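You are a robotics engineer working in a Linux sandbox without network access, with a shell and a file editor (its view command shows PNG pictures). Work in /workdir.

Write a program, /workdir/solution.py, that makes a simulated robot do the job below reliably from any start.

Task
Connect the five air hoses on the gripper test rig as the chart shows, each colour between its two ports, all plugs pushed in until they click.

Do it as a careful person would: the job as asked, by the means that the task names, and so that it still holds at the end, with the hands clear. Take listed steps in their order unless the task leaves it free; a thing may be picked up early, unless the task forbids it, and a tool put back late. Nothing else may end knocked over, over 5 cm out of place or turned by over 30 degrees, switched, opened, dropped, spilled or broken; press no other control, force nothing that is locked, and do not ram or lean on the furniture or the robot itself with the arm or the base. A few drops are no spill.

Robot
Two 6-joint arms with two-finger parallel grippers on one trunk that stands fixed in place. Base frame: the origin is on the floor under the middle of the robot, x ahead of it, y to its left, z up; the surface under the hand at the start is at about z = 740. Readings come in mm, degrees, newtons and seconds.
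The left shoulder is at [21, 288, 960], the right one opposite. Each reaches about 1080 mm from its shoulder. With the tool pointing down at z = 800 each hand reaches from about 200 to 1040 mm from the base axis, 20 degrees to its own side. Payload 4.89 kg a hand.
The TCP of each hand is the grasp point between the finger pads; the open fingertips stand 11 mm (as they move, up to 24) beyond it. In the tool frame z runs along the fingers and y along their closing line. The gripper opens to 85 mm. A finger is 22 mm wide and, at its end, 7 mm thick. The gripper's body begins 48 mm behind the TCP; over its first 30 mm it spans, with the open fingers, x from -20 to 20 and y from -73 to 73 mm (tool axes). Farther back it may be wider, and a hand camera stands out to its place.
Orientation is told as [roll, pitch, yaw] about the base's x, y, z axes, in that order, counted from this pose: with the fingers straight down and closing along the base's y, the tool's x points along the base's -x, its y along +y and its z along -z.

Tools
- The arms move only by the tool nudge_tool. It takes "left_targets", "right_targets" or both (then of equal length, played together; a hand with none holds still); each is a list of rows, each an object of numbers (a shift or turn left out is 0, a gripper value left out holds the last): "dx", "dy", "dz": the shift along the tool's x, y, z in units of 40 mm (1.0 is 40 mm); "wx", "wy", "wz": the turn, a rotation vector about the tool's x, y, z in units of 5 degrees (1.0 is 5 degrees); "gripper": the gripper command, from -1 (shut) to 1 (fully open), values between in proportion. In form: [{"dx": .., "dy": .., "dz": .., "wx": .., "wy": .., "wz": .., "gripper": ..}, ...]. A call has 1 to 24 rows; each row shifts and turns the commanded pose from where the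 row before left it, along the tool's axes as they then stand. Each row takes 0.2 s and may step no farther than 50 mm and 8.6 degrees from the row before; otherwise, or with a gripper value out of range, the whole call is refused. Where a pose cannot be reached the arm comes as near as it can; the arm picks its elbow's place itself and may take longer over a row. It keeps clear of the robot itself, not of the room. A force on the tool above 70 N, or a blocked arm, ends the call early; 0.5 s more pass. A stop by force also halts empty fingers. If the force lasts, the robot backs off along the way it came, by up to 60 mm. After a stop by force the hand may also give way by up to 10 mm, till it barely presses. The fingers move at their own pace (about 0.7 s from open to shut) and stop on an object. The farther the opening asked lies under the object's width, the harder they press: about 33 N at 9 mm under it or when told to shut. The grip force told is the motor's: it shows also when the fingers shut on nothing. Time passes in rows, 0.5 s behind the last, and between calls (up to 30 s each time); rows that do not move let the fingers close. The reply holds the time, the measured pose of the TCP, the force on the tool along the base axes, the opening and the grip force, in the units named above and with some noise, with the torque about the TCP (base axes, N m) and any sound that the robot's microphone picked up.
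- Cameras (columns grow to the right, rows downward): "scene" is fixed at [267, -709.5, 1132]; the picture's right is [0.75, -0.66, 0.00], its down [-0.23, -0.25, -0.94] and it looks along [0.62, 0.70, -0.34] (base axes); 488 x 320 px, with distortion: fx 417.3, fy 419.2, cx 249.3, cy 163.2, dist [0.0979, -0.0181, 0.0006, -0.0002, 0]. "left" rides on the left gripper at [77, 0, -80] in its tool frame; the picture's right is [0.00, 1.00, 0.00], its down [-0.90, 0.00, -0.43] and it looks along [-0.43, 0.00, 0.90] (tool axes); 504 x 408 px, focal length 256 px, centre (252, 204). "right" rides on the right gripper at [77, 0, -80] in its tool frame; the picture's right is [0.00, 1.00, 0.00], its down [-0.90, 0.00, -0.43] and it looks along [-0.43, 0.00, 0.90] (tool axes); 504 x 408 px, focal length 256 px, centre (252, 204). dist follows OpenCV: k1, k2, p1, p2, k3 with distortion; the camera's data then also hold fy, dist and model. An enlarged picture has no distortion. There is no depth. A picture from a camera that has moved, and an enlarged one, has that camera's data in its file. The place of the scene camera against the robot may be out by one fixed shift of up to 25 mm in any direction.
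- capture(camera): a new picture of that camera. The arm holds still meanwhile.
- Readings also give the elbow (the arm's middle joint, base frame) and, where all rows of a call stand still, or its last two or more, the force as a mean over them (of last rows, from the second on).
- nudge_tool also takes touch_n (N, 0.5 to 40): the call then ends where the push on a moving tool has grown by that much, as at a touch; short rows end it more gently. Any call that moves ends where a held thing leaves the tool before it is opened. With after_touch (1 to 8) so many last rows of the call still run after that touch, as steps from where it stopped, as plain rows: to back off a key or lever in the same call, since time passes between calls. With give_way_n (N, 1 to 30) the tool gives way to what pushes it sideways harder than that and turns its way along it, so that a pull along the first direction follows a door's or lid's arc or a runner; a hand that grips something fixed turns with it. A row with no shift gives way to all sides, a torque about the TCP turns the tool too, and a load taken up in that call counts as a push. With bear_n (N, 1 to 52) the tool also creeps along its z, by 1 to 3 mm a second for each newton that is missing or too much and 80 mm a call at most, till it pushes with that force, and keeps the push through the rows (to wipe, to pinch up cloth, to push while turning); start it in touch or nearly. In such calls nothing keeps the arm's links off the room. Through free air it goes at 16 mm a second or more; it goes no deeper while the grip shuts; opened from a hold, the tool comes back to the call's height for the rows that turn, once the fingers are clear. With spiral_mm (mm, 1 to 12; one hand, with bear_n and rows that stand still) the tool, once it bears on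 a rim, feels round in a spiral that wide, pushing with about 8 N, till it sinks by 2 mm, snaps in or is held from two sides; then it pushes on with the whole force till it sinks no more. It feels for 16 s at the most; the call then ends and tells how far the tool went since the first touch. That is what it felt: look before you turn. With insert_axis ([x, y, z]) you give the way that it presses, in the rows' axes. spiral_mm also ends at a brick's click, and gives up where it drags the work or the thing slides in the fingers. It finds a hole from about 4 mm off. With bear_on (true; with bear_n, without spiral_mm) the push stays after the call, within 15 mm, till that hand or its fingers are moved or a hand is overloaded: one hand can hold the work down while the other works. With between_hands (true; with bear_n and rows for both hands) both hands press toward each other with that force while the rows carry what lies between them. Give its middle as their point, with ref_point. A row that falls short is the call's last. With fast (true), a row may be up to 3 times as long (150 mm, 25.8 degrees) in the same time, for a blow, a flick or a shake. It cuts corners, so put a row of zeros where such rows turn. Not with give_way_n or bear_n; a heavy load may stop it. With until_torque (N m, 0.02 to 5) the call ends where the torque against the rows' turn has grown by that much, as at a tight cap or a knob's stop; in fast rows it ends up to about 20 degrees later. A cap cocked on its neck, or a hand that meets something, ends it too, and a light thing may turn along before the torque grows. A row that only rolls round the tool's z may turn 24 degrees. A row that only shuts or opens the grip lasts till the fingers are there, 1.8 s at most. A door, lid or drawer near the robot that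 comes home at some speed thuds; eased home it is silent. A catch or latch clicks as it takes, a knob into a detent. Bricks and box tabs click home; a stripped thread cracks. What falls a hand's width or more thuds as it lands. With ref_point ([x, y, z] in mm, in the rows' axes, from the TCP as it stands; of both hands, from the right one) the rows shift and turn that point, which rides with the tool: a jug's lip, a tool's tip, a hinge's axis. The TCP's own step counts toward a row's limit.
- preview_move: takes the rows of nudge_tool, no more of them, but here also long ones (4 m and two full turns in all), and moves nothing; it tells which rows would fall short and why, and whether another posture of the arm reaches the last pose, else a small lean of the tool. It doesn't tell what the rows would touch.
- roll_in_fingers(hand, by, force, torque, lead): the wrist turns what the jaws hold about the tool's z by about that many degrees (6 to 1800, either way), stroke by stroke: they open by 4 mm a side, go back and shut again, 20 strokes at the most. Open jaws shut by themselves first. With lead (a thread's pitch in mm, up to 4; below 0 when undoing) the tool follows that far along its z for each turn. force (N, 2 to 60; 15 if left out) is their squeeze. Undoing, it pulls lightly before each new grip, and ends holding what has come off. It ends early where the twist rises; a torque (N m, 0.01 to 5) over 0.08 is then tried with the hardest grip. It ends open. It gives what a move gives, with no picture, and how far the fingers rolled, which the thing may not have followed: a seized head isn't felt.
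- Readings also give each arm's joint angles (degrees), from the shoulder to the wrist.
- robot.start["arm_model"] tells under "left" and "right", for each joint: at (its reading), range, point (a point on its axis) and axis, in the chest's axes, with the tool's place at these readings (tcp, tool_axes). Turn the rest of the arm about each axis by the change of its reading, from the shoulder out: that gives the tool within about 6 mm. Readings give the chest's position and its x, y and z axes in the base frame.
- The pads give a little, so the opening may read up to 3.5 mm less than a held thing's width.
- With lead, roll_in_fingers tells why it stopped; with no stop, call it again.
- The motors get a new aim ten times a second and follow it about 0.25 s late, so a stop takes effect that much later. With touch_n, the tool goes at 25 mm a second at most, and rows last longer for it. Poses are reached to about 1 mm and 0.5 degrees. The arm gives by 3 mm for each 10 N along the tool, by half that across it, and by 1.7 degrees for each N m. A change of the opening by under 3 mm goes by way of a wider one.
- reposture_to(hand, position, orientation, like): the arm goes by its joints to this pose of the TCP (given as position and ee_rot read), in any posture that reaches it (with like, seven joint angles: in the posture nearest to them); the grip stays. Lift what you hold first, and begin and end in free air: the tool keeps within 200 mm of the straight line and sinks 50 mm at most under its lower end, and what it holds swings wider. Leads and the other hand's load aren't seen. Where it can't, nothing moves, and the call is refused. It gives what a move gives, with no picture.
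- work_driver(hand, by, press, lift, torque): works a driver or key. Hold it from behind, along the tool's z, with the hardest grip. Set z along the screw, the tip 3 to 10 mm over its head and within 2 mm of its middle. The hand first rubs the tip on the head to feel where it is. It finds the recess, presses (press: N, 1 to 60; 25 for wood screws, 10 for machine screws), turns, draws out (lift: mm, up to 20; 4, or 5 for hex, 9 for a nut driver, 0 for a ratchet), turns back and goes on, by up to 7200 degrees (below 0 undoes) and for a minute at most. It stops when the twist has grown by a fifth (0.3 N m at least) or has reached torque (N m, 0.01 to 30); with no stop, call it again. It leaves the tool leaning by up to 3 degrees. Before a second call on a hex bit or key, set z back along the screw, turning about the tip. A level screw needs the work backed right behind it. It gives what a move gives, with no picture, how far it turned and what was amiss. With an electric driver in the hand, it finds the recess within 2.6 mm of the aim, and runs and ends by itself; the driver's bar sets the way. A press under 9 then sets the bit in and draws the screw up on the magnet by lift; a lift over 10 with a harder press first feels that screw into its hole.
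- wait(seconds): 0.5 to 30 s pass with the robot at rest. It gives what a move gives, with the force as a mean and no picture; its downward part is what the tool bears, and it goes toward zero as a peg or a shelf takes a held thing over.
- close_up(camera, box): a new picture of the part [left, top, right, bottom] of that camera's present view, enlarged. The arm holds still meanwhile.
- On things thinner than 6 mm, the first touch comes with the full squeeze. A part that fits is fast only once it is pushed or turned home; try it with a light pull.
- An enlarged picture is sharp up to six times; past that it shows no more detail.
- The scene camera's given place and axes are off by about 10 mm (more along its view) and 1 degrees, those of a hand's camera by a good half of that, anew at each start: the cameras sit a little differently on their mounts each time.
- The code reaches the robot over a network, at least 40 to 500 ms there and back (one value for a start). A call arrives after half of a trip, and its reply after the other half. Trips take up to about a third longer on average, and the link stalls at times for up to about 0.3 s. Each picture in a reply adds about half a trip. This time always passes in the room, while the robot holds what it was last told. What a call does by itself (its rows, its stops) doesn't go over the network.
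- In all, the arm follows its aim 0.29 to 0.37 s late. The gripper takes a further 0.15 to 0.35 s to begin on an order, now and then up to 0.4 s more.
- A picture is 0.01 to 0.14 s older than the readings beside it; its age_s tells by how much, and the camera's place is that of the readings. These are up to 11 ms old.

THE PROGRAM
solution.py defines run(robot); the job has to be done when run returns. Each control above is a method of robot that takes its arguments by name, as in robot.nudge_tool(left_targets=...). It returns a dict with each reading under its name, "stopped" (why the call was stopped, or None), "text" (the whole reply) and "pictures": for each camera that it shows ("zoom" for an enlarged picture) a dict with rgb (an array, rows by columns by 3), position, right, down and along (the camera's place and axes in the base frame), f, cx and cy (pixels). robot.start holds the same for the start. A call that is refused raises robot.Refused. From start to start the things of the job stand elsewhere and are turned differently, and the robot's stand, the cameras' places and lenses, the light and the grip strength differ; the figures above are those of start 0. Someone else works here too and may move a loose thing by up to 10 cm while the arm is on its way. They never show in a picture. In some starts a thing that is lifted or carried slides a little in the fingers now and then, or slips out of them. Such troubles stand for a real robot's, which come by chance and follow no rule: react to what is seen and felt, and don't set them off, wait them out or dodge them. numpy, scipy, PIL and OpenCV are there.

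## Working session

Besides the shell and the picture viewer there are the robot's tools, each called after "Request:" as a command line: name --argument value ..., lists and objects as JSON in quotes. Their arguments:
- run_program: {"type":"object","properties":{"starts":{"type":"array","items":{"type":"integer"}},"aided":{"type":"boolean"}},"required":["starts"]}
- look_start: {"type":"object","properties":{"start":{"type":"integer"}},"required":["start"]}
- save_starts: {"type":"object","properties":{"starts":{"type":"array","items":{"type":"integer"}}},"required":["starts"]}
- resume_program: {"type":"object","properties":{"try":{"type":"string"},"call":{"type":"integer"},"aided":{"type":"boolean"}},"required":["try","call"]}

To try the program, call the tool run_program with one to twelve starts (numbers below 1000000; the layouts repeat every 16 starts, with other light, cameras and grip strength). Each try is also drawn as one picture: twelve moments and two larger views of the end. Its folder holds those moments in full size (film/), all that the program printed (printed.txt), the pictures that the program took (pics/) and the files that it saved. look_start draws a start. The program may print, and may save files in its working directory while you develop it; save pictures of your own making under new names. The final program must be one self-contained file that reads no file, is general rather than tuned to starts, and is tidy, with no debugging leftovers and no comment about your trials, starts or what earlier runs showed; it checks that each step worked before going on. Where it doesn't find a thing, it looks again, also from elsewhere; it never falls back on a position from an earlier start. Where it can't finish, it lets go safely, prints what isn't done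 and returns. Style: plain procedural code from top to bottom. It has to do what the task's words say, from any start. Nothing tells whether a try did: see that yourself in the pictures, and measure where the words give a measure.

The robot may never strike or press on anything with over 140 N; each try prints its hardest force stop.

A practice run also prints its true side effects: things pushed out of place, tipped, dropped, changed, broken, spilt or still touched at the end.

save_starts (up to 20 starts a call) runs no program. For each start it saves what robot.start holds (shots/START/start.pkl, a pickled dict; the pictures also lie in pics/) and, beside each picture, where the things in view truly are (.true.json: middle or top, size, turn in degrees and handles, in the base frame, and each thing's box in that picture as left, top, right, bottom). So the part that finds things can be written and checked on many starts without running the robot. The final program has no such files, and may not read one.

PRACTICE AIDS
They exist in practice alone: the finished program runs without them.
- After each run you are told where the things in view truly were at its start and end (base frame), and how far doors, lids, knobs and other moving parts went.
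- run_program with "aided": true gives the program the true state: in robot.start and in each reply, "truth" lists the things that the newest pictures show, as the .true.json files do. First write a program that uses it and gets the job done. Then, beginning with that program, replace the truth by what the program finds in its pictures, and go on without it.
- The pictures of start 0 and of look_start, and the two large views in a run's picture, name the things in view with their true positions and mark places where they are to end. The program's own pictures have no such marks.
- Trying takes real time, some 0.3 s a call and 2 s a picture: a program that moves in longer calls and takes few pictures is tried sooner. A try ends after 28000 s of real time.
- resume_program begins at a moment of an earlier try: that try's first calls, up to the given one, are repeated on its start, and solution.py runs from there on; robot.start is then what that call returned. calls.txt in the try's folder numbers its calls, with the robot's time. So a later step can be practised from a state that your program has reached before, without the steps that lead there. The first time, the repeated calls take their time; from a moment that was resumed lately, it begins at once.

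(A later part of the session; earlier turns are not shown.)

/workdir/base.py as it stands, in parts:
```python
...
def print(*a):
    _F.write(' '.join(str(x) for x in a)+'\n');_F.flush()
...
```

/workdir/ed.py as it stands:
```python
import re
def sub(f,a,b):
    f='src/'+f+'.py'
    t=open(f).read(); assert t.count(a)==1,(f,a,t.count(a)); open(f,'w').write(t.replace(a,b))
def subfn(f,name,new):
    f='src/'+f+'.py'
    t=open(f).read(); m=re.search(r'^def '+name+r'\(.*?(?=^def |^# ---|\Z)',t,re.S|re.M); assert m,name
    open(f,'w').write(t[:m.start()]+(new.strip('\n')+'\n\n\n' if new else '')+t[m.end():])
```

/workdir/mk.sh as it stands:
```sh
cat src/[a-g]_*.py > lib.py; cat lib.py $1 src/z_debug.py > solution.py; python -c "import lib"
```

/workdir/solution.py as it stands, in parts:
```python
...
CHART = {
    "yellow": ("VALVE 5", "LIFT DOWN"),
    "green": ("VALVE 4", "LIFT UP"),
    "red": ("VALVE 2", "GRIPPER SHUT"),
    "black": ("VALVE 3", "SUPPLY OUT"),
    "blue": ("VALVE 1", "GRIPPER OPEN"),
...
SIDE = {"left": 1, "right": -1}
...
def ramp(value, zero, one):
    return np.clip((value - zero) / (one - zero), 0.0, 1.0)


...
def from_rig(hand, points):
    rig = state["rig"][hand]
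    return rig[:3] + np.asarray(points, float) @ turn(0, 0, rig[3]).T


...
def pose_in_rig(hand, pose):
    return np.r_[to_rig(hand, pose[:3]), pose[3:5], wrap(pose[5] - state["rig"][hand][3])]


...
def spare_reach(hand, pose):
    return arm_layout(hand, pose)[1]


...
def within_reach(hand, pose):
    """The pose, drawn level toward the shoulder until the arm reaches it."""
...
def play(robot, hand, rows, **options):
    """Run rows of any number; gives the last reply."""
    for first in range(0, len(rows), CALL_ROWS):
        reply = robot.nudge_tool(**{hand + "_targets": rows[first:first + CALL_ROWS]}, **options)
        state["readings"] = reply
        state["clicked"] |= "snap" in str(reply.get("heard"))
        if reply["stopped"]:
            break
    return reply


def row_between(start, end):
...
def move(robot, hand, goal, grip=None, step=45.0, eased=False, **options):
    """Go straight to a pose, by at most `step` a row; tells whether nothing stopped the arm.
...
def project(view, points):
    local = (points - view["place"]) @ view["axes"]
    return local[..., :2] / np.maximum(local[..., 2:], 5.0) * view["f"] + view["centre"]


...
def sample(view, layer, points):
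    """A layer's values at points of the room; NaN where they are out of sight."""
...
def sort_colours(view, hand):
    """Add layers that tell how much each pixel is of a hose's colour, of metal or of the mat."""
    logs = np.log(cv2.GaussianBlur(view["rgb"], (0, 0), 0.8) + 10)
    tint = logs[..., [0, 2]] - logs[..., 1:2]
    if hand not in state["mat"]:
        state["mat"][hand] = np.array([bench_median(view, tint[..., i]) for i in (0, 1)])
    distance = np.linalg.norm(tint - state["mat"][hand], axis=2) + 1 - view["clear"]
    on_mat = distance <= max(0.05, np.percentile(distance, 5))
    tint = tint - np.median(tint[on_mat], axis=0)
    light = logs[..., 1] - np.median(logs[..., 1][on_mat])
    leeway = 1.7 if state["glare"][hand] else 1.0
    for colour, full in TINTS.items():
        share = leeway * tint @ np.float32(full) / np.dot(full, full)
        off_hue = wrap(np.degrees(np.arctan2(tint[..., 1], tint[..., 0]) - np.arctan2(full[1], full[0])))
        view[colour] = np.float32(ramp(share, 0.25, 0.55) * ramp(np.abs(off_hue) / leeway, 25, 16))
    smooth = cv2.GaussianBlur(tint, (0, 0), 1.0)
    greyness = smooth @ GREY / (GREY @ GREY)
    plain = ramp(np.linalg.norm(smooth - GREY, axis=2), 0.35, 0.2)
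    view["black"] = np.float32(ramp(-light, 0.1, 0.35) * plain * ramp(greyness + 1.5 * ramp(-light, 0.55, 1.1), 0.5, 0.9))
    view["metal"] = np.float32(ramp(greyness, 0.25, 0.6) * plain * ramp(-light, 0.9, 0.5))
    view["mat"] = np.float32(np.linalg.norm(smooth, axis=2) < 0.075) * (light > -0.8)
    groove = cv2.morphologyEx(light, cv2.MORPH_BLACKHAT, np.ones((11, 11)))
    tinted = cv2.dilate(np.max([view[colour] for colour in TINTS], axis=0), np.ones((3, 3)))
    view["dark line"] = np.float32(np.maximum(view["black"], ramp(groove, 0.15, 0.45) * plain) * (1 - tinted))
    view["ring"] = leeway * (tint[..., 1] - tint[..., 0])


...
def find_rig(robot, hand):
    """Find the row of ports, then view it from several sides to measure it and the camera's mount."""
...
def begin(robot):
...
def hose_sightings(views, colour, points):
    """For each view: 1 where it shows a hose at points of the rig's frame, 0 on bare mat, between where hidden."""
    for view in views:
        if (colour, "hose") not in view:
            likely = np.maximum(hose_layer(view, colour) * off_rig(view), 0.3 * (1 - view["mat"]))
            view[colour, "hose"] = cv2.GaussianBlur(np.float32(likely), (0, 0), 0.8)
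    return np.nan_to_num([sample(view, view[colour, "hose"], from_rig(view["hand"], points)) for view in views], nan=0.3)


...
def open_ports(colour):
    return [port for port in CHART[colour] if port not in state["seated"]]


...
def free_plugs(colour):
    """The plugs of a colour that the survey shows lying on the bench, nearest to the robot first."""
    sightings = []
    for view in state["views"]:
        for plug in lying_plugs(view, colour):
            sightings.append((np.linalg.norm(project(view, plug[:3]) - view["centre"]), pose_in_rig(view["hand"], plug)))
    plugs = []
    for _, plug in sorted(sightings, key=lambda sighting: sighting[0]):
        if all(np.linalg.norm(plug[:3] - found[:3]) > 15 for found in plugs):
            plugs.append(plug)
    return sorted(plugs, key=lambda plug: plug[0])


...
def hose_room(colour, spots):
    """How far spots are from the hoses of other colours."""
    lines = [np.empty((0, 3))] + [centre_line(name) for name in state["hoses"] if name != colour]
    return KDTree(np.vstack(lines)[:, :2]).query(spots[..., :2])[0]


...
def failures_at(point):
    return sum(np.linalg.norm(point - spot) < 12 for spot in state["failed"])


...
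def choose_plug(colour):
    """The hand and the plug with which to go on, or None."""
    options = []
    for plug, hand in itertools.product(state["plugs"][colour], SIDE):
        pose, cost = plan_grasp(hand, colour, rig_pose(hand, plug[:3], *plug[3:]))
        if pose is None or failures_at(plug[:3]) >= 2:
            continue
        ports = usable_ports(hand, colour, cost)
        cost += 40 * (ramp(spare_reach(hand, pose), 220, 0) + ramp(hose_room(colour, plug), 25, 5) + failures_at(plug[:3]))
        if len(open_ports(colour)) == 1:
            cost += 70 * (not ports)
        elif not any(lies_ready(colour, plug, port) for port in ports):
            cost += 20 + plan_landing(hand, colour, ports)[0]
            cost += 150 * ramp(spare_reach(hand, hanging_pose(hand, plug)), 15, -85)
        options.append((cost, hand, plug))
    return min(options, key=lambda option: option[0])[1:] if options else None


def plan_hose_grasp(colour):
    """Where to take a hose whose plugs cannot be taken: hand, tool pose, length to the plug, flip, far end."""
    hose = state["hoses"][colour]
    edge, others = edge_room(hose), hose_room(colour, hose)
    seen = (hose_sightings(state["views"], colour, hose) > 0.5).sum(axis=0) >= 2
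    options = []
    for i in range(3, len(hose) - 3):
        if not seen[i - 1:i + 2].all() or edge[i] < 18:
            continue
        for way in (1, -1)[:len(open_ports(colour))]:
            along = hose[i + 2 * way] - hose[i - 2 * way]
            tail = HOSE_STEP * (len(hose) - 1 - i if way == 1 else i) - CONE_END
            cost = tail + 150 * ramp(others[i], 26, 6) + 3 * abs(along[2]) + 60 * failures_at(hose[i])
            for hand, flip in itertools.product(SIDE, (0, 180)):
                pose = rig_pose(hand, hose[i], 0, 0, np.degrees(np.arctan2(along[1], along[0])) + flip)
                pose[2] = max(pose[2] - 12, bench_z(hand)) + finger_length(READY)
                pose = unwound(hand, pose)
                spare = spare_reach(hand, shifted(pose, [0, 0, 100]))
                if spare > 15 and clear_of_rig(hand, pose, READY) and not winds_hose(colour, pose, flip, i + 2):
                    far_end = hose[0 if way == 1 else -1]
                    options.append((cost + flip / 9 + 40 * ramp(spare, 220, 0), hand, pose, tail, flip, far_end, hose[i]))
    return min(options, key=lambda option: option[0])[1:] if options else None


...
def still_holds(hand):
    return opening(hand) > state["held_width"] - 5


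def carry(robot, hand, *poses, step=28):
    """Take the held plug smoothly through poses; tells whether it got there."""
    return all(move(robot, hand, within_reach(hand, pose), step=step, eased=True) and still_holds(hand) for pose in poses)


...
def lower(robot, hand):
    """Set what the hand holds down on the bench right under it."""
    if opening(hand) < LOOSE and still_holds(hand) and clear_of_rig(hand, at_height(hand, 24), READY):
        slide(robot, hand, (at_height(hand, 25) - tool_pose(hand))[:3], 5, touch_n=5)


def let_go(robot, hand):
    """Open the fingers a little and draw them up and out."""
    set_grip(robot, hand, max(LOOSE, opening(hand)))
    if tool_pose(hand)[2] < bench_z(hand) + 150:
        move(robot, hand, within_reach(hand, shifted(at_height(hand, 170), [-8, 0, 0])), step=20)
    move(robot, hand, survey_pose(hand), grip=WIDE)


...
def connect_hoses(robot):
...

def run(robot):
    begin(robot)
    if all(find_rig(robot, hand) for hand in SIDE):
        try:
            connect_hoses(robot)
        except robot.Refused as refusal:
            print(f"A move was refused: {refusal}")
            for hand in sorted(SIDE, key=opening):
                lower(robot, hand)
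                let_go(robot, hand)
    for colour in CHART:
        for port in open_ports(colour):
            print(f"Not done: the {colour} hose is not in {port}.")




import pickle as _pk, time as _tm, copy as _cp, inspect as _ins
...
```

```bash
cd /workdir && python - <<'E'
from ed import *
sub('c_see','''    view["black"] = np.float32(ramp(-light, 0.1, 0.35) * plain * ramp(greyness + 1.5 * ramp(-light, 0.55, 1.1), 0.5, 0.9))''',
'''    no_shadow = ramp(greyness + 1.5 * ramp(-light, 0.55, 1.1), 0.5, 0.9)
    view["black"] = np.float32(ramp(-light, 0.1, 0.35) * plain * no_shadow)''')
sub('d_plug','''    return np.nan_to_num([sample(view, view[colour, "hose"], from_rig(view["hand"], points)) for view in views], nan=0.3)''',
'''    sightings = [sample(view, view[colour, "hose"], from_rig(view["hand"], points)) for view in views]
    return np.nan_to_num(sightings, nan=0.3)''')
sub('e_plan','''            sightings.append((np.linalg.norm(project(view, plug[:3]) - view["centre"]), pose_in_rig(view["hand"], plug)))''',
'''            off_centre = np.linalg.norm(project(view, plug[:3]) - view["centre"])
            sightings.append((off_centre, pose_in_rig(view["hand"], plug)))''')
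sub('e_plan','''        cost += 40 * (ramp(spare_reach(hand, pose), 220, 0) + ramp(hose_room(colour, plug), 25, 5) + failures_at(plug[:3]))''',
'''        stretched, crowded = ramp(spare_reach(hand, pose), 220, 0), ramp(hose_room(colour, plug), 25, 5)
        cost += 40 * (stretched + crowded + failures_at(plug[:3]))''')
sub('e_plan','''                    far_end = hose[0 if way == 1 else -1]
                    options.append((cost + flip / 9 + 40 * ramp(spare, 220, 0), hand, pose, tail, flip, far_end, hose[i]))''',
'''                    strain = flip / 9 + 40 * ramp(spare, 220, 0)
                    options.append((cost + strain, hand, pose, tail, flip, hose[0 if way == 1 else -1], hose[i]))''')
sub('e_plan','hand, tool pose, length to the plug, flip, far end."""','hand, tool pose, length to the plug, flip, far end, spot."""')
sub('f_act','''    return all(move(robot, hand, within_reach(hand, pose), step=step, eased=True) and still_holds(hand) for pose in poses)''',
'''    return all(move(robot, hand, within_reach(hand, pose), step=step, eased=True) and still_holds(hand)
               for pose in poses)''')
subfn('g_run','run','''
def run(robot):
    begin(robot)
    if not all(find_rig(robot, hand) for hand in SIDE):
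        print("Not done: the rig was not found, so no hose is connected.")
        return
    try:
        connect_hoses(robot)
    except robot.Refused as refusal:
        print(f"A move was refused: {refusal}")
        for hand in sorted(SIDE, key=opening):
            lower(robot, hand)
            let_go(robot, hand)
    for colour in CHART:
        for port in open_ports(colour):
            print(f"Not done: the {colour} hose is not in {port}.")
''')
sub('b_move','''        if reply["stopped"]:
            break
    return reply''','''        if reply["stopped"]:
            break
    if "left the tool" in str(reply["stopped"]):
        print(f"A hose slipped out of the {hand} hand.")
    return reply''')
E
cat > fin.sh <<'E'
python - <<'P'
import glob
open('/workdir/solution.py','w').write(''.join(open(f).read() for f in sorted(glob.glob('/workdir/src/[a-g]_*.py'))).rstrip()+'\n')
P
python -c "import solution"; wc solution.py
E
sh mk.sh; sh fin.sh; awk 'length>120' solution.py; grep -n -E "open\(|pickle|truth|print\(" solution.py; grep -n -B3 "^# ----" solution.py | head -40; python -m pyflakes solution.py 2>&1 | head
```

```text
 1238  7188 56641 solution.py
172:        print(f"A hose slipped out of the {hand} hand.")
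1227:        print("Not done: the rig was not found, so no hose is connected.")
1232:        print(f"A move was refused: {refusal}")
1238:            print(f"Not done: the {colour} hose is not in {port}.")
58-state = {}
59-
60-
61:# ---------------------------------------------------------------- geometry
--
150-    return pose
151-
152-
153:# ---------------------------------------------------------------- moving
--
230-    return "left" if hand == "right" else "right"
231-
232-
233:# ---------------------------------------------------------------- pictures
--
356-    return np.r_[middle - half, middle + half].tolist()
357-
358-
359:# ---------------------------------------------------------------- finding the rig
--
473-    )
474-
475-
476:# ---------------------------------------------------------------- finding plugs
--
683-    return paths[0]
684-
685-
686:# ---------------------------------------------------------------- planning
--
945-    return min(options, key=lambda option: option[0])[1:] if options else None
946-
947-
948:# ---------------------------------------------------------------- handling plugs
--
1172-    return done
1173-
1174-
1175:# ---------------------------------------------------------------- the job
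python3.13: No module named pyflakes
```

Request:
run_program --starts '[4000,4017,4034,4051,4068,4085,4102,4119,4136,4153,4170,4187]'

```text
start 4000: the program ran to its end; ended at 728 s after 322 calls; force stops 0; side effects: none; picture: runs/028_start4000/film.png
truly, at the start (base frame, mm): blue air hose middle [887.0, 130.0, 743.0]; blue hose plug middle [729.0, 127.0, 748.0], turned 133.0 degrees; blue hose plug middle [1046.0, 132.0, 748.0], turned 109.0 degrees; red air hose middle [857.0, -404.0, 743.0]; red hose plug middle [699.0, -394.0, 748.0], turned 107.0 degrees; red hose plug middle [1015.0, -414.0, 748.0], turned 111.0 degrees; black air hose middle [866.0, -335.0, 743.0]; black hose plug middle [708.0, -340.0, 748.0], turned 117.0 degrees; black hose plug middle [1025.0, -330.0, 748.0], turned 109.0 degrees; green air hose middle [839.0, 191.0, 743.0]; green hose plug middle [680.0, 192.0, 748.0], turned 115.0 degrees; green hose plug middle [997.0, 190.0, 748.0], turned 107.0 degrees; yellow air hose middle [692.0, -52.0, 743.0]; yellow hose plug middle [673.0, 106.0, 748.0], turned 21.0 degrees; yellow hose plug middle [711.0, -209.0, 748.0], turned 48.0 degrees; vial case middle [732.0, -486.0, 749.0], turned -4.0 degrees
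truly, at the end (base frame, mm): blue air hose middle [744.0, 19.0, 765.0]; blue hose plug middle [827.0, -17.0, 785.0], turned 149.0 degrees; blue hose plug middle [827.0, 69.0, 785.0], turned 89.0 degrees; red air hose middle [745.0, -14.0, 762.0]; red hose plug middle [827.0, 31.0, 785.0], turned 89.0 degrees; red hose plug middle [827.0, -51.0, 785.0], turned -90.0 degrees; black air hose middle [746.0, -145.0, 767.0]; black hose plug middle [827.0, -85.0, 785.0], turned 89.0 degrees; black hose plug middle [827.0, -205.0, 785.0], turned 69.0 degrees; green air hose middle [748.0, -194.0, 768.0]; green hose plug middle [827.0, -256.0, 785.0], turned 68.0 degrees; green hose plug middle [827.0, -119.0, 785.0], turned 95.0 degrees; yellow air hose middle [748.0, -228.0, 767.0]; yellow hose plug middle [827.0, -153.0, 785.0], turned 86.0 degrees; yellow hose plug middle [827.0, -294.0, 785.0], turned 144.0 degrees; vial case middle [732.0, -486.0, 749.0], turned -4.0 degrees
truly, parts that move: white mailer left front ear turns from 90 (shut) to 0 (open) degrees: -0 at the start, -0 to -0 on the way, -0 at the end; white mailer left inner wall turns from 90 (shut) to 0 (open) degrees: 0 at the start, 0 to 0 on the way, 0 at the end; white mailer left wall top turns from 90 (shut) to 0 (open) degrees: 0 at the start, 0 to 0 on the way, 0 at the end

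start 4017: the program ran to its end; ended at 796 s after 362 calls; force stops 0; side effects: none; picture: runs/028_start4017/film.png
truly, at the start (base frame, mm): blue air hose middle [806.0, 124.0, 743.0]; blue hose plug middle [648.0, 123.0, 748.0], turned 132.0 degrees; blue hose plug middle [965.0, 126.0, 748.0], turned 109.0 degrees; red air hose middle [892.0, -441.0, 743.0]; red hose plug middle [734.0, -430.0, 748.0], turned 107.0 degrees; red hose plug middle [1050.0, -452.0, 748.0], turned 111.0 degrees; black air hose middle [835.0, -336.0, 743.0]; black hose plug middle [677.0, -346.0, 748.0], turned 142.0 degrees; black hose plug middle [992.0, -314.0, 748.0], turned 162.0 degrees; green air hose middle [892.0, 178.0, 743.0]; green hose plug middle [733.0, 174.0, 748.0], turned 117.0 degrees; green hose plug middle [1050.0, 181.0, 748.0], turned 108.0 degrees; yellow air hose middle [761.0, -63.0, 743.0]; yellow hose plug middle [743.0, 95.0, 748.0], turned 20.0 degrees; yellow hose plug middle [778.0, -220.0, 748.0], turned 47.0 degrees; vial case middle [732.0, -486.0, 749.0], turned -4.0 degrees
truly, at the end (base frame, mm): blue air hose middle [744.0, 18.0, 766.0]; blue hose plug middle [827.0, -17.0, 785.0], turned 56.0 degrees; blue hose plug middle [827.0, 69.0, 785.0], turned 90.0 degrees; red air hose middle [745.0, -15.0, 762.0]; red hose plug middle [827.0, 31.0, 785.0], turned 81.0 degrees; red hose plug middle [827.0, -51.0, 785.0], turned -96.0 degrees; black air hose middle [746.0, -146.0, 766.0]; black hose plug middle [827.0, -85.0, 785.0], turned 89.0 degrees; black hose plug middle [827.0, -205.0, 785.0], turned -109.0 degrees; green air hose middle [748.0, -194.0, 767.0]; green hose plug middle [827.0, -256.0, 785.0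], turned -93.0 degrees; green hose plug middle [827.0, -119.0, 785.0], turned 126.0 degrees; yellow air hose middle [749.0, -228.0, 766.0]; yellow hose plug middle [827.0, -153.0, 785.0], turned 132.0 degrees; yellow hose plug middle [827.0, -294.0, 785.0], turned 16.0 degrees; vial case middle [732.0, -486.0, 749.0], turned -4.0 degrees
truly, parts that move: white mailer left front ear turns from 90 (shut) to 0 (open) degrees: -0 at the start, -0 to -0 on the way, -0 at the end

start 4034: the program ran to its end; ended at 821 s after 322 calls; force stops 0; side effects: none; picture: runs/028_start4034/film.png
truly, at the start (base frame, mm): blue air hose middle [825.0, 132.0, 743.0]; blue hose plug middle [667.0, 136.0, 748.0], turned 130.0 degrees; blue hose plug middle [984.0, 127.0, 748.0], turned 107.0 degrees; red air hose middle [854.0, -440.0, 743.0]; red hose plug middle [697.0, -419.0, 748.0], turned 138.0 degrees; red hose plug middle [1009.0, -472.0, 748.0], turned 122.0 degrees; black air hose middle [862.0, -346.0, 743.0]; black hose plug middle [703.0, -349.0, 748.0], turned 117.0 degrees; black hose plug middle [1020.0, -342.0, 748.0], turned 109.0 degrees; green air hose middle [827.0, 175.0, 743.0]; green hose plug middle [669.0, 187.0, 748.0], turned 111.0 degrees; green hose plug middle [985.0, 164.0, 748.0], turned 103.0 degrees; yellow air hose middle [715.0, -125.0, 743.0]; yellow hose plug middle [725.0, 34.0, 748.0], turned 10.0 degrees; yellow hose plug middle [704.0, -283.0, 748.0], turned 37.0 degrees; vial case middle [732.0, -486.0, 749.0], turned -4.0 degrees
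truly, at the end (base frame, mm): blue air hose middle [744.0, 18.0, 766.0]; blue hose plug middle [827.0, -17.0, 785.0], turned -157.0 degrees; blue hose plug middle [828.0, 69.0, 785.0], turned 90.0 degrees; red air hose middle [745.0, -16.0, 762.0]; red hose plug middle [827.0, 31.0, 785.0], turned 94.0 degrees; red hose plug middle [827.0, -52.0, 785.0], turned -122.0 degrees; black air hose middle [746.0, -148.0, 767.0]; black hose plug middle [827.0, -85.0, 785.0], turned 85.0 degrees; black hose plug middle [827.0, -205.0, 785.0], turned -51.0 degrees; green air hose middle [748.0, -194.0, 768.0]; green hose plug middle [827.0, -256.0, 785.0], turned -79.0 degrees; green hose plug middle [827.0, -119.0, 785.0], turned 96.0 degrees; yellow air hose middle [748.0, -228.0, 767.0]; yellow hose plug middle [827.0, -153.0, 785.0], turned -56.0 degrees; yellow hose plug middle [827.0, -294.0, 785.0], turned 163.0 degrees; vial case middle [732.0, -486.0, 749.0], turned -4.0 degrees
truly, parts that move: white mailer left front ear turns from 90 (shut) to 0 (open) degrees: -0 at the start, -0 to -0 on the way, -0 at the end; white mailer left inner wall turns from 90 (shut) to 0 (open) degrees: 0 at the start, 0 to 0 on the way, 0 at the end

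start 4051: the program ran to its end; ended at 804 s after 364 calls; force stops 0; side effects: none; picture: runs/028_start4051/film.png
truly, at the start (base frame, mm): blue air hose middle [865.0, 70.0, 743.0]; blue hose plug middle [708.0, 50.0, 748.0], turned 139.0 degrees; blue hose plug middle [1022.0, 90.0, 748.0], turned 116.0 degrees; red air hose middle [937.0, -460.0, 743.0]; red hose plug middle [781.0, -436.0, 748.0], turned 102.0 degrees; red hose plug middle [1094.0, -484.0, 748.0], turned 106.0 degrees; black air hose middle [851.0, -412.0, 743.0]; black hose plug middle [694.0, -395.0, 748.0], turned 109.0 degrees; black hose plug middle [1009.0, -429.0, 748.0], turned 101.0 degrees; green air hose middle [806.0, 135.0, 743.0]; green hose plug middle [647.0, 132.0, 748.0], turned 117.0 degrees; green hose plug middle [964.0, 138.0, 748.0], turned 108.0 degrees; yellow air hose middle [738.0, -164.0, 743.0]; yellow hose plug middle [765.0, -8.0, 748.0], turned 4.0 degrees; yellow hose plug middle [710.0, -321.0, 748.0], turned 31.0 degrees; vial case middle [732.0, -536.0, 749.0], turned -4.0 degrees
truly, at the end (base frame, mm): blue air hose middle [744.0, -31.0, 764.0]; blue hose plug middle [827.0, -67.0, 785.0], turned -88.0 degrees; blue hose plug middle [827.0, 19.0, 785.0], turned -46.0 degrees; red air hose middle [745.0, -65.0, 763.0]; red hose plug middle [827.0, -19.0, 785.0], turned 91.0 degrees; red hose plug middle [827.0, -101.0, 785.0], turned -156.0 degrees; black air hose middle [746.0, -197.0, 766.0]; black hose plug middle [827.0, -135.0, 785.0], turned 88.0 degrees; black hose plug middle [827.0, -255.0, 785.0], turned -87.0 degrees; green air hose middle [748.0, -244.0, 767.0]; green hose plug middle [827.0, -169.0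, 785.0], turned -103.0 degrees; green hose plug middle [827.0, -306.0, 785.0], turned 41.0 degrees; yellow air hose middle [749.0, -281.0, 764.0]; yellow hose plug middle [827.0, -204.0, 785.0], turned -89.0 degrees; yellow hose plug middle [827.0, -344.0, 785.0], turned -90.0 degrees; vial case middle [732.0, -536.0, 749.0], turned -4.0 degrees

start 4068: the program ran to its end; ended at 788 s after 313 calls; force stops 0; side effects: none; picture: runs/028_start4068/film.png
truly, at the start (base frame, mm): blue air hose middle [807.0, 134.0, 743.0]; blue hose plug middle [649.0, 122.0, 748.0], turned 136.0 degrees; blue hose plug middle [965.0, 146.0, 748.0], turned 113.0 degrees; red air hose middle [851.0, -422.0, 743.0]; red hose plug middle [693.0, -407.0, 748.0], turned 106.0 degrees; red hose plug middle [1009.0, -437.0, 748.0], turned 110.0 degrees; black air hose middle [810.0, -337.0, 743.0]; black hose plug middle [652.0, -320.0, 748.0], turned 109.0 degrees; black hose plug middle [967.0, -353.0, 748.0], turned 101.0 degrees; green air hose middle [837.0, 187.0, 743.0]; green hose plug middle [679.0, 174.0, 748.0], turned 120.0 degrees; green hose plug middle [995.0, 199.0, 748.0], turned 112.0 degrees; yellow air hose middle [734.0, -76.0, 743.0]; yellow hose plug middle [775.0, 77.0, 748.0], turned -1.0 degrees; yellow hose plug middle [693.0, -229.0, 748.0], turned 26.0 degrees; vial case middle [732.0, -485.0, 749.0], turned -4.0 degrees
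truly, at the end (base frame, mm): blue air hose middle [744.0, 19.0, 766.0]; blue hose plug middle [827.0, -17.0, 785.0], turned -90.0 degrees; blue hose plug middle [827.0, 69.0, 785.0], turned 90.0 degrees; red air hose middle [745.0, -15.0, 762.0]; red hose plug middle [827.0, 31.0, 785.0], turned 35.0 degrees; red hose plug middle [827.0, -51.0, 785.0], turned 118.0 degrees; black air hose middle [746.0, -148.0, 766.0]; black hose plug middle [827.0, -85.0, 785.0], turned -83.0 degrees; black hose plug middle [827.0, -205.0, 785.0], turned -53.0 degrees; green air hose middle [748.0, -193.0, 766.0]; green hose plug middle [827.0, -256.0, 785.0], turned -134.0 degrees; green hose plug middle [827.0, -119.0, 785.0], turned 130.0 degrees; yellow air hose middle [750.0, -229.0, 764.0]; yellow hose plug middle [827.0, -153.0, 785.0], turned -63.0 degrees; yellow hose plug middle [827.0, -294.0, 785.0], turned 90.0 degrees; vial case middle [732.0, -485.0, 749.0], turned -4.0 degrees
truly, parts that move: white mailer left front ear turns from 90 (shut) to 0 (open) degrees: -0 at the start, -0 to -0 on the way, -0 at the end

start 4085: the program ran to its end; ended at 752 s after 334 calls; force stops 0; side effects: none; picture: runs/028_start4085/film.png
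truly, at the start (base frame, mm): blue air hose middle [826.0, 179.0, 744.0]; blue hose plug middle [669.0, 155.0, 748.0], turned 120.0 degrees; blue hose plug middle [973.0, 229.0, 748.0], turned 29.0 degrees; red air hose middle [921.0, -387.0, 743.0]; red hose plug middle [769.0, -342.0, 748.0], turned 94.0 degrees; red hose plug middle [1073.0, -433.0, 748.0], turned 98.0 degrees; black air hose middle [835.0, -276.0, 743.0]; black hose plug middle [676.0, -277.0, 748.0], turned 129.0 degrees; black hose plug middle [993.0, -274.0, 748.0], turned 99.0 degrees; green air hose middle [917.0, 200.0, 743.0]; green hose plug middle [760.0, 217.0, 748.0], turned 130.0 degrees; green hose plug middle [1074.0, 185.0, 748.0], turned 153.0 degrees; yellow air hose middle [702.0, -118.0, 743.0]; yellow hose plug middle [655.0, 33.0, 748.0], turned -160.0 degrees; yellow hose plug middle [767.0, -260.0, 750.0], turned 55.0 degrees
truly, at the end (base frame, mm): blue air hose middle [744.0, 69.0, 765.0]; blue hose plug middle [828.0, 119.0, 785.0], turned -90.0 degrees; blue hose plug middle [827.0, 33.0, 785.0], turned -48.0 degrees; red air hose middle [745.0, 33.0, 763.0]; red hose plug middle [827.0, 81.0, 785.0], turned -42.0 degrees; red hose plug middle [827.0, -1.0, 785.0], turned 102.0 degrees; black air hose middle [747.0, -98.0, 765.0]; black hose plug middle [827.0, -35.0, 785.0], turned -128.0 degrees; black hose plug middle [827.0, -155.0, 785.0], turned 114.0 degrees; green air hose middle [748.0, -144.0, 768.0]; green hose plug middle [827.0, -206.0, 785.0], turned -111.0 degrees; green hose plug middle [827.0, -69.0, 785.0], turned 15.0 degrees; yellow air hose middle [749.0, -179.0, 767.0]; yellow hose plug middle [827.0, -103.0, 785.0], turned -120.0 degrees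; yellow hose plug middle [827.0, -244.0, 785.0], turned 90.0 degrees; vial case middle [732.0, -436.0, 749.0], turned -4.0 degrees
truly, parts that move: white mailer left front ear turns from 90 (shut) to 0 (open) degrees: -0 at the start, -0 to -0 on the way, -0 at the end; white mailer left inner wall turns from 90 (shut) to 0 (open) degrees: 0 at the start, 0 to 0 on the way, 0 at the end; white mailer front wall turns from 90 (shut) to 0 (open) degrees: 0 at the start, 0 to 0 on the way, 0 at the end

start 4102: the program ran to its end; ended at 734 s after 315 calls; force stops 0; side effects: none; picture: runs/028_start4102/film.png
truly, at the start (base frame, mm): blue air hose middle [858.0, 123.0, 743.0]; blue hose plug middle [701.0, 102.0, 748.0], turned 139.0 degrees; blue hose plug middle [1015.0, 142.0, 748.0], turned 116.0 degrees; red air hose middle [803.0, -434.0, 743.0]; red hose plug middle [645.0, -424.0, 748.0], turned 108.0 degrees; red hose plug middle [962.0, -443.0, 748.0], turned 112.0 degrees; black air hose middle [831.0, -360.0, 743.0]; black hose plug middle [674.0, -339.0, 748.0], turned 108.0 degrees; black hose plug middle [988.0, -380.0, 748.0], turned 100.0 degrees; green air hose middle [850.0, 188.0, 743.0]; green hose plug middle [691.0, 181.0, 748.0], turned 118.0 degrees; green hose plug middle [1008.0, 195.0, 748.0], turned 110.0 degrees; yellow air hose middle [740.0, -134.0, 743.0]; yellow hose plug middle [799.0, 13.0, 748.0], turned -8.0 degrees; yellow hose plug middle [680.0, -280.0, 748.0], turned 19.0 degrees; vial case middle [732.0, -486.0, 749.0], turned -4.0 degrees
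truly, at the end (base frame, mm): blue air hose middle [744.0, 20.0, 765.0]; blue hose plug middle [827.0, -17.0, 785.0], turned -13.0 degrees; blue hose plug middle [827.0, 69.0, 785.0], turned -37.0 degrees; red air hose middle [745.0, -16.0, 762.0]; red hose plug middle [827.0, 31.0, 785.0], turned 74.0 degrees; red hose plug middle [827.0, -51.0, 785.0], turned -104.0 degrees; black air hose middle [746.0, -148.0, 765.0]; black hose plug middle [827.0, -85.0, 785.0], turned -116.0 degrees; black hose plug middle [827.0, -205.0, 785.0], turned -44.0 degrees; green air hose middle [749.0, -194.0, 765.0]; green hose plug middle [827.0, -256.0, 785.0], turned -86.0 degrees; green hose plug middle [827.0, -120.0, 785.0], turned 111.0 degrees; yellow air hose middle [750.0, -230.0, 763.0]; yellow hose plug middle [827.0, -154.0, 785.0], turned -20.0 degrees; yellow hose plug middle [827.0, -294.0, 785.0], turned 66.0 degrees; vial case middle [732.0, -486.0, 749.0], turned -4.0 degrees
truly, parts that move: white mailer left front ear turns from 90 (shut) to 0 (open) degrees: -0 at the start, -0 to -0 on the way, -0 at the end; white mailer left inner wall turns from 90 (shut) to 0 (open) degrees: 0 at the start, 0 to 0 on the way, 0 at the end

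start 4119: the program ran to its end; ended at 706 s after 339 calls; force stops 0; side effects: none; picture: runs/028_start4119/film.png
truly, at the start (base frame, mm): blue air hose middle [817.0, 197.0, 743.0]; blue hose plug middle [660.0, 185.0, 748.0], turned 106.0 degrees; blue hose plug middle [966.0, 244.0, 748.0], turned 157.0 degrees; red air hose middle [908.0, -349.0, 744.0]; red hose plug middle [752.0, -368.0, 748.0], turned 11.0 degrees; red hose plug middle [1066.0, -347.0, 748.0], turned 98.0 degrees; black air hose middle [828.0, -335.0, 744.0]; black hose plug middle [670.0, -336.0, 748.0], turned 74.0 degrees; black hose plug middle [985.0, -320.0, 748.0], turned 10.0 degrees; green air hose middle [895.0, 169.0, 743.0]; green hose plug middle [738.0, 145.0, 748.0], turned 146.0 degrees; green hose plug middle [1051.0, 193.0, 748.0], turned 130.0 degrees; yellow air hose middle [777.0, -58.0, 743.0]; yellow hose plug middle [801.0, 98.0, 748.0], turned 5.0 degrees; yellow hose plug middle [753.0, -215.0, 748.0], turned 32.0 degrees; vial case middle [732.0, -436.0, 749.0], turned -4.0 degrees
truly, at the end (base frame, mm): blue air hose middle [745.0, 71.0, 763.0]; blue hose plug middle [828.0, 119.0, 785.0], turned -79.0 degrees; blue hose plug middle [828.0, 33.0, 785.0], turned -91.0 degrees; red air hose middle [743.0, 35.0, 766.0]; red hose plug middle [828.0, 81.0, 785.0], turned -82.0 degrees; red hose plug middle [827.0, -1.0, 785.0], turned 139.0 degrees; black air hose middle [746.0, -98.0, 766.0]; black hose plug middle [827.0, -35.0, 785.0], turned -97.0 degrees; black hose plug middle [827.0, -155.0, 785.0], turned -65.0 degrees; green air hose middle [748.0, -143.0, 767.0]; green hose plug middle [827.0, -206.0, 785.0],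 turned 170.0 degrees; green hose plug middle [827.0, -69.0, 785.0], turned 97.0 degrees; yellow air hose middle [750.0, -179.0, 764.0]; yellow hose plug middle [827.0, -103.0, 785.0], turned -125.0 degrees; yellow hose plug middle [827.0, -244.0, 785.0], turned -78.0 degrees; vial case middle [731.0, -436.0, 749.0], turned -4.0 degrees
truly, parts that move: white mailer left front ear turns from 90 (shut) to 0 (open) degrees: -0 at the start, -0 to -0 on the way, -0 at the end

start 4136: the program ran to its end; ended at 702 s after 338 calls; force stops 0; side effects: none; picture: runs/028_start4136/film.png
truly, at the start (base frame, mm): blue air hose middle [854.0, 137.0, 743.0]; blue hose plug middle [696.0, 134.0, 748.0], turned 133.0 degrees; blue hose plug middle [1013.0, 139.0, 748.0], turned 109.0 degrees; red air hose middle [875.0, -459.0, 743.0]; red hose plug middle [721.0, -424.0, 748.0], turned 94.0 degrees; red hose plug middle [1029.0, -498.0, 748.0], turned 92.0 degrees; black air hose middle [818.0, -351.0, 743.0]; black hose plug middle [660.0, -330.0, 748.0], turned 108.0 degrees; black hose plug middle [975.0, -371.0, 748.0], turned 100.0 degrees; green air hose middle [817.0, 193.0, 743.0]; green hose plug middle [658.0, 201.0, 748.0], turned 113.0 degrees; green hose plug middle [975.0, 185.0, 748.0], turned 104.0 degrees; yellow air hose middle [762.0, -139.0, 743.0]; yellow hose plug middle [739.0, 17.0, 748.0], turned 22.0 degrees; yellow hose plug middle [784.0, -296.0, 748.0], turned 49.0 degrees; vial case middle [732.0, -485.0, 749.0], turned -4.0 degrees
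truly, at the end (base frame, mm): blue air hose middle [743.0, 19.0, 766.0]; blue hose plug middle [827.0, -17.0, 785.0], turned 1.0 degrees; blue hose plug middle [827.0, 69.0, 785.0], turned 90.0 degrees; red air hose middle [745.0, -17.0, 762.0]; red hose plug middle [827.0, 31.0, 785.0], turned -84.0 degrees; red hose plug middle [827.0, -51.0, 785.0], turned 164.0 degrees; black air hose middle [746.0, -149.0, 765.0]; black hose plug middle [827.0, -85.0, 785.0], turned -86.0 degrees; black hose plug middle [827.0, -205.0, 785.0], turned 163.0 degrees; green air hose middle [749.0, -194.0, 765.0]; green hose plug middle [827.0, -256.0, 785.0], turned -129.0 degrees; green hose plug middle [827.0, -119.0, 785.0], turned -120.0 degrees; yellow air hose middle [751.0, -231.0, 764.0]; yellow hose plug middle [827.0, -294.0, 785.0], turned -88.0 degrees; yellow hose plug middle [827.0, -153.0, 785.0], turned -175.0 degrees; vial case middle [732.0, -485.0, 749.0], turned -4.0 degrees
truly, parts that move: white mailer left front ear turns from 90 (shut) to 0 (open) degrees: -0 at the start, -0 to -0 on the way, -0 at the end

start 4153: the program ran to its end; ended at 786 s after 338 calls; force stops 0; side effects: none; picture: runs/028_start4153/film.png
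truly, at the start (base frame, mm): blue air hose middle [895.0, 124.0, 743.0]; blue hose plug middle [737.0, 135.0, 748.0], turned 128.0 degrees; blue hose plug middle [1053.0, 112.0, 748.0], turned 104.0 degrees; red air hose middle [834.0, -413.0, 743.0]; red hose plug middle [676.0, -406.0, 748.0], turned 109.0 degrees; red hose plug middle [993.0, -419.0, 748.0], turned 113.0 degrees; black air hose middle [852.0, -341.0, 743.0]; black hose plug middle [695.0, -364.0, 748.0], turned 123.0 degrees; black hose plug middle [1009.0, -319.0, 748.0], turned 115.0 degrees; green air hose middle [816.0, 169.0, 743.0]; green hose plug middle [660.0, 141.0, 748.0], turned 125.0 degrees; green hose plug middle [972.0, 196.0, 748.0], turned 117.0 degrees; yellow air hose middle [692.0, -125.0, 743.0]; yellow hose plug middle [658.0, 30.0, 748.0], turned 26.0 degrees; yellow hose plug middle [726.0, -280.0, 748.0], turned 53.0 degrees
truly, at the end (base frame, mm): blue air hose middle [744.0, 19.0, 766.0]; blue hose plug middle [827.0, -17.0, 785.0], turned -42.0 degrees; blue hose plug middle [827.0, 69.0, 785.0], turned 89.0 degrees; red air hose middle [745.0, -16.0, 762.0]; red hose plug middle [827.0, 31.0, 785.0], turned -68.0 degrees; red hose plug middle [827.0, -51.0, 785.0], turned 132.0 degrees; black air hose middle [746.0, -148.0, 767.0]; black hose plug middle [827.0, -85.0, 785.0], turned 4.0 degrees; black hose plug middle [827.0, -205.0, 785.0], turned 169.0 degrees; green air hose middle [748.0, -194.0, 768.0]; green hose plug middle [827.0, -256.0, 785.0], turned 56.0 degrees; green hose plug middle [827.0, -119.0, 785.0], turned 95.0 degrees; yellow air hose middle [748.0, -229.0, 767.0]; yellow hose plug middle [827.0, -153.0, 785.0], turned -69.0 degrees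; yellow hose plug middle [827.0, -294.0, 785.0], turned -102.0 degrees; vial case middle [732.0, -486.0, 749.0], turned -4.0 degrees
truly, parts that move: white mailer left front ear turns from 90 (shut) to 0 (open) degrees: -0 at the start, -0 to -0 on the way, -0 at the end; white mailer left inner wall turns from 90 (shut) to 0 (open) degrees: 0 at the start, 0 to 0 on the way, 0 at the end

start 4170: the program ran to its end; ended at 745 s after 349 calls; force stops 0; side effects: none; picture: runs/028_start4170/film.png
truly, at the start (base frame, mm): blue air hose middle [899.0, 61.0, 743.0]; blue hose plug middle [741.0, 56.0, 748.0], turned 133.0 degrees; blue hose plug middle [1058.0, 65.0, 748.0], turned 110.0 degrees; red air hose middle [813.0, -451.0, 743.0]; red hose plug middle [655.0, -455.0, 748.0], turned 112.0 degrees; red hose plug middle [972.0, -448.0, 748.0], turned 116.0 degrees; black air hose middle [830.0, -387.0, 743.0]; black hose plug middle [672.0, -400.0, 748.0], turned 137.0 degrees; black hose plug middle [987.0, -369.0, 748.0], turned 139.0 degrees; green air hose middle [860.0, 118.0, 743.0]; green hose plug middle [702.0, 112.0, 748.0], turned 117.0 degrees; green hose plug middle [1019.0, 124.0, 748.0], turned 109.0 degrees; yellow air hose middle [790.0, -179.0, 743.0]; yellow hose plug middle [807.0, -22.0, 748.0], turned 8.0 degrees; yellow hose plug middle [773.0, -337.0, 748.0], turned 35.0 degrees
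truly, at the end (base frame, mm): blue air hose middle [743.0, -31.0, 766.0]; blue hose plug middle [827.0, -67.0, 785.0], turned 88.0 degrees; blue hose plug middle [827.0, 19.0, 785.0], turned 90.0 degrees; red air hose middle [745.0, -65.0, 763.0]; red hose plug middle [827.0, -19.0, 785.0], turned 89.0 degrees; red hose plug middle [827.0, -101.0, 785.0], turned 160.0 degrees; black air hose middle [747.0, -197.0, 765.0]; black hose plug middle [827.0, -135.0, 785.0], turned 90.0 degrees; black hose plug middle [827.0, -255.0, 785.0], turned 90.0 degrees; green air hose middle [749.0, -245.0, 767.0]; green hose plug middle [827.0, -306.0, 785.0], turned -91.0 degrees; green hose plug middle [827.0, -169.0, 785.0], turned -180.0 degrees; yellow air hose middle [749.0, -281.0, 765.0]; yellow hose plug middle [827.0, -203.0, 785.0], turned -89.0 degrees; yellow hose plug middle [827.0, -344.0, 785.0], turned -94.0 degrees; vial case middle [732.0, -535.0, 749.0], turned -4.0 degrees

start 4187: the program ran to its end; ended at 714 s after 324 calls; force stops 0; side effects: none; picture: runs/028_start4187/film.png
truly, at the start (base frame, mm): blue air hose middle [929.0, 146.0, 743.0]; blue hose plug middle [771.0, 127.0, 748.0], turned 138.0 degrees; blue hose plug middle [1086.0, 164.0, 748.0], turned 115.0 degrees; red air hose middle [924.0, -431.0, 743.0]; red hose plug middle [770.0, -393.0, 748.0], turned 97.0 degrees; red hose plug middle [1078.0, -469.0, 748.0], turned 101.0 degrees; black air hose middle [824.0, -356.0, 743.0]; black hose plug middle [666.0, -343.0, 748.0], turned 111.0 degrees; black hose plug middle [982.0, -369.0, 748.0], turned 103.0 degrees; green air hose middle [845.0, 116.0, 743.0]; green hose plug middle [687.0,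 107.0, 748.0], turned 119.0 degrees; green hose plug middle [1004.0, 125.0, 748.0], turned 111.0 degrees; yellow air hose middle [791.0, -127.0, 743.0]; yellow hose plug middle [801.0, 31.0, 748.0], turned 10.0 degrees; yellow hose plug middle [781.0, -286.0, 748.0], turned 37.0 degrees; vial case middle [732.0, -486.0, 749.0], turned -4.0 degrees
truly, at the end (base frame, mm): blue air hose middle [744.0, 18.0, 766.0]; blue hose plug middle [827.0, -17.0, 785.0], turned -161.0 degrees; blue hose plug middle [827.0, 69.0, 785.0], turned 90.0 degrees; red air hose middle [745.0, -16.0, 763.0]; red hose plug middle [827.0, 31.0, 785.0], turned 50.0 degrees; red hose plug middle [827.0, -51.0, 785.0], turned -95.0 degrees; black air hose middle [746.0, -148.0, 765.0]; black hose plug middle [827.0, -85.0, 785.0], turned -72.0 degrees; black hose plug middle [827.0, -205.0, 785.0], turned -72.0 degrees; green air hose middle [749.0, -194.0, 766.0]; green hose plug middle [827.0, -256.0, 785.0], turned 30.0 degrees; green hose plug middle [827.0, -119.0, 785.0], turned -61.0 degrees; yellow air hose middle [750.0, -230.0, 764.0]; yellow hose plug middle [827.0, -154.0, 785.0], turned 40.0 degrees; yellow hose plug middle [827.0, -294.0, 785.0], turned 89.0 degrees; vial case middle [732.0, -486.0, 749.0], turned -4.0 degrees
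truly, parts that move: white mailer left front ear turns from 90 (shut) to 0 (open) degrees: -0 at the start, -0 to -0 on the way, -0 at the end; white mailer left inner wall turns from 90 (shut) to 0 (open) degrees: 0 at the start, 0 to 0 on the way, 0 at the end
```

View /workdir/runs/028_start4051/film.png

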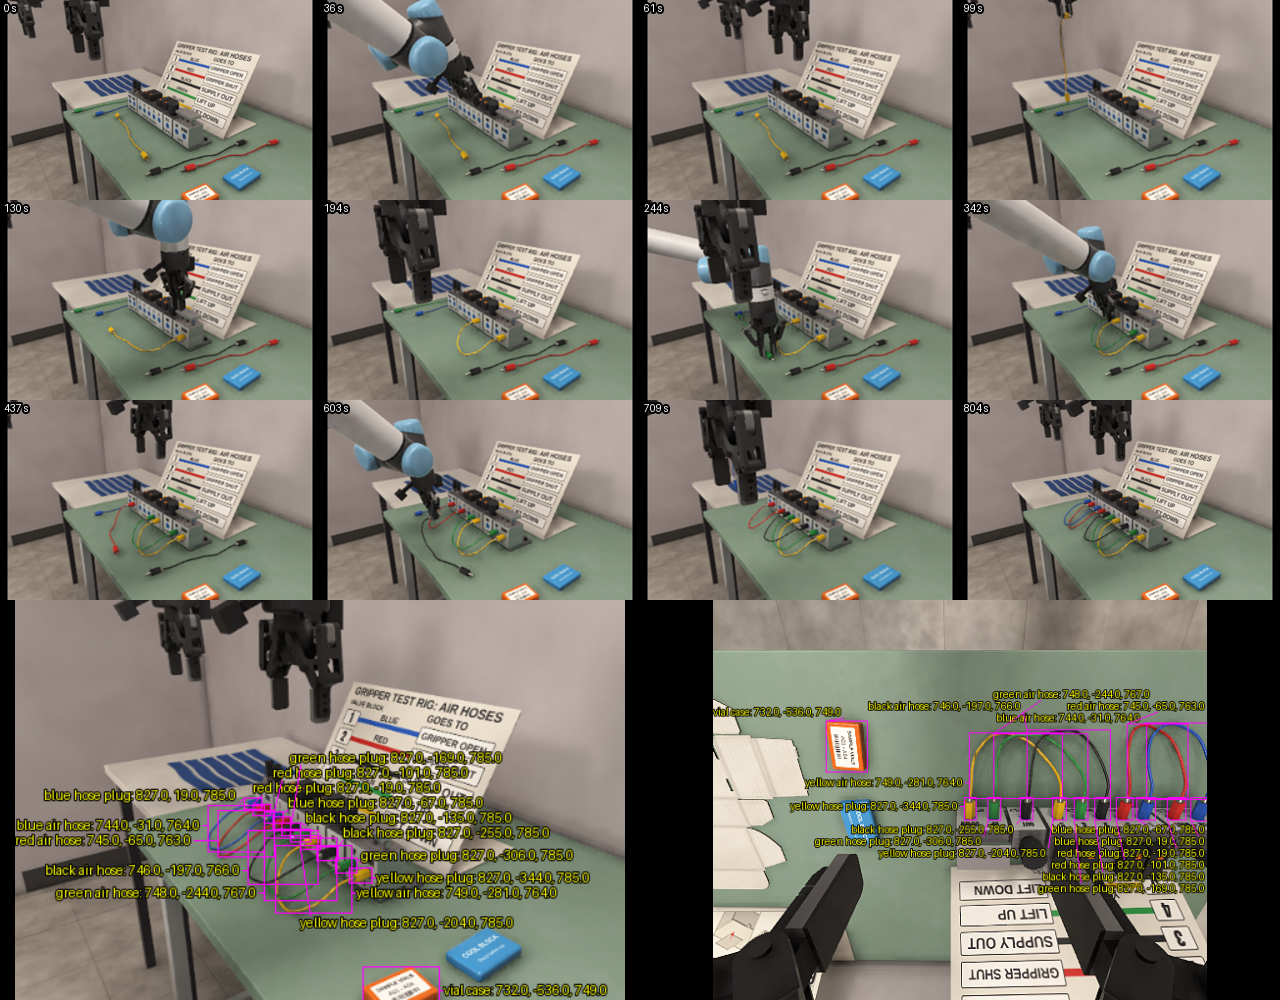

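```bash
cd /workdir && cp solution.py final_028.py; grep -rh "left the tool" runs/*/out.txt runs/*/printed.txt | cut -c1-170 | head -3; grep -rhi "stopped" runs/00*/printed.txt runs/00*/out.txt 2>/dev/null | cut -c1-200 | head -5; ls runs/028_start4017/pics | wc -l; for d in runs/028*; do echo $d $(grep -c ' wait' $d/calls.txt) $(grep -c close_up $d/calls.txt) $(wc -c < $d/printed.txt); done
```

```text
[78/53]    ! ['stopped in row 12 (right hand): the held thing left the tool; the commanded pose is now the measured one']
[431/253]    ! ['stopped in row 1 (left hand): the held thing left the tool; the commanded pose is now the measured one']
[678/304/v68] ! (stopped in row 6 (right hand): the held thing left the tool; the commanded pose is now the measured one) [ 667.3 -384.3 869.1] [ -0.1 -10.1 -175.4]
taken dict_keys(['stopped', 'text', 'taken', 'truth', 'pictures'])
STOP stopped in row 8 (right hand): the force on the tool changed by as much as was asked; the commanded pose now lies on the row's line, as far along as the tool got
    [710.4, -201.6, 764.9] [-0.1, -9.8, -82.9] F [-0.7, 0.3, 0.8] [0.0, 0.02, -0.02] 31.8 0.1 ["stopped in row 8 (right hand): the force on the tool changed by as much as was asked; the commanded pose
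    [804.4, -293.4, 805.9] [-0.3, -9.4, 0.2] F [-0.4, -1.0, 0.6] [0.01, 0.04, 0.01] 16.9 32.6 ["stopped in row 5 (right hand): the force on the tool changed by as much as was asked; the commanded pose
    [804.1, -294.1, 804.0] [-0.3, -10.0, 0.1] F [0.0, 0.6, 0.0] [-0.06, 0.02, 0.01] 16.9 32.8 ["stopped in row 5 (right hand): the force on the tool changed by as much as was asked; the commanded pose
172
runs/028_start4000 14 66 0
runs/028_start4017 15 71 0
runs/028_start4034 14 66 0
runs/028_start4051 15 71 0
runs/028_start4068 15 66 0
runs/028_start4085 14 71 0
runs/028_start4102 15 66 0
runs/028_start4119 15 70 0
runs/028_start4136 15 66 0
runs/028_start4153 14 66 0
runs/028_start4170 15 71 0
runs/028_start4187 15 66 0
```

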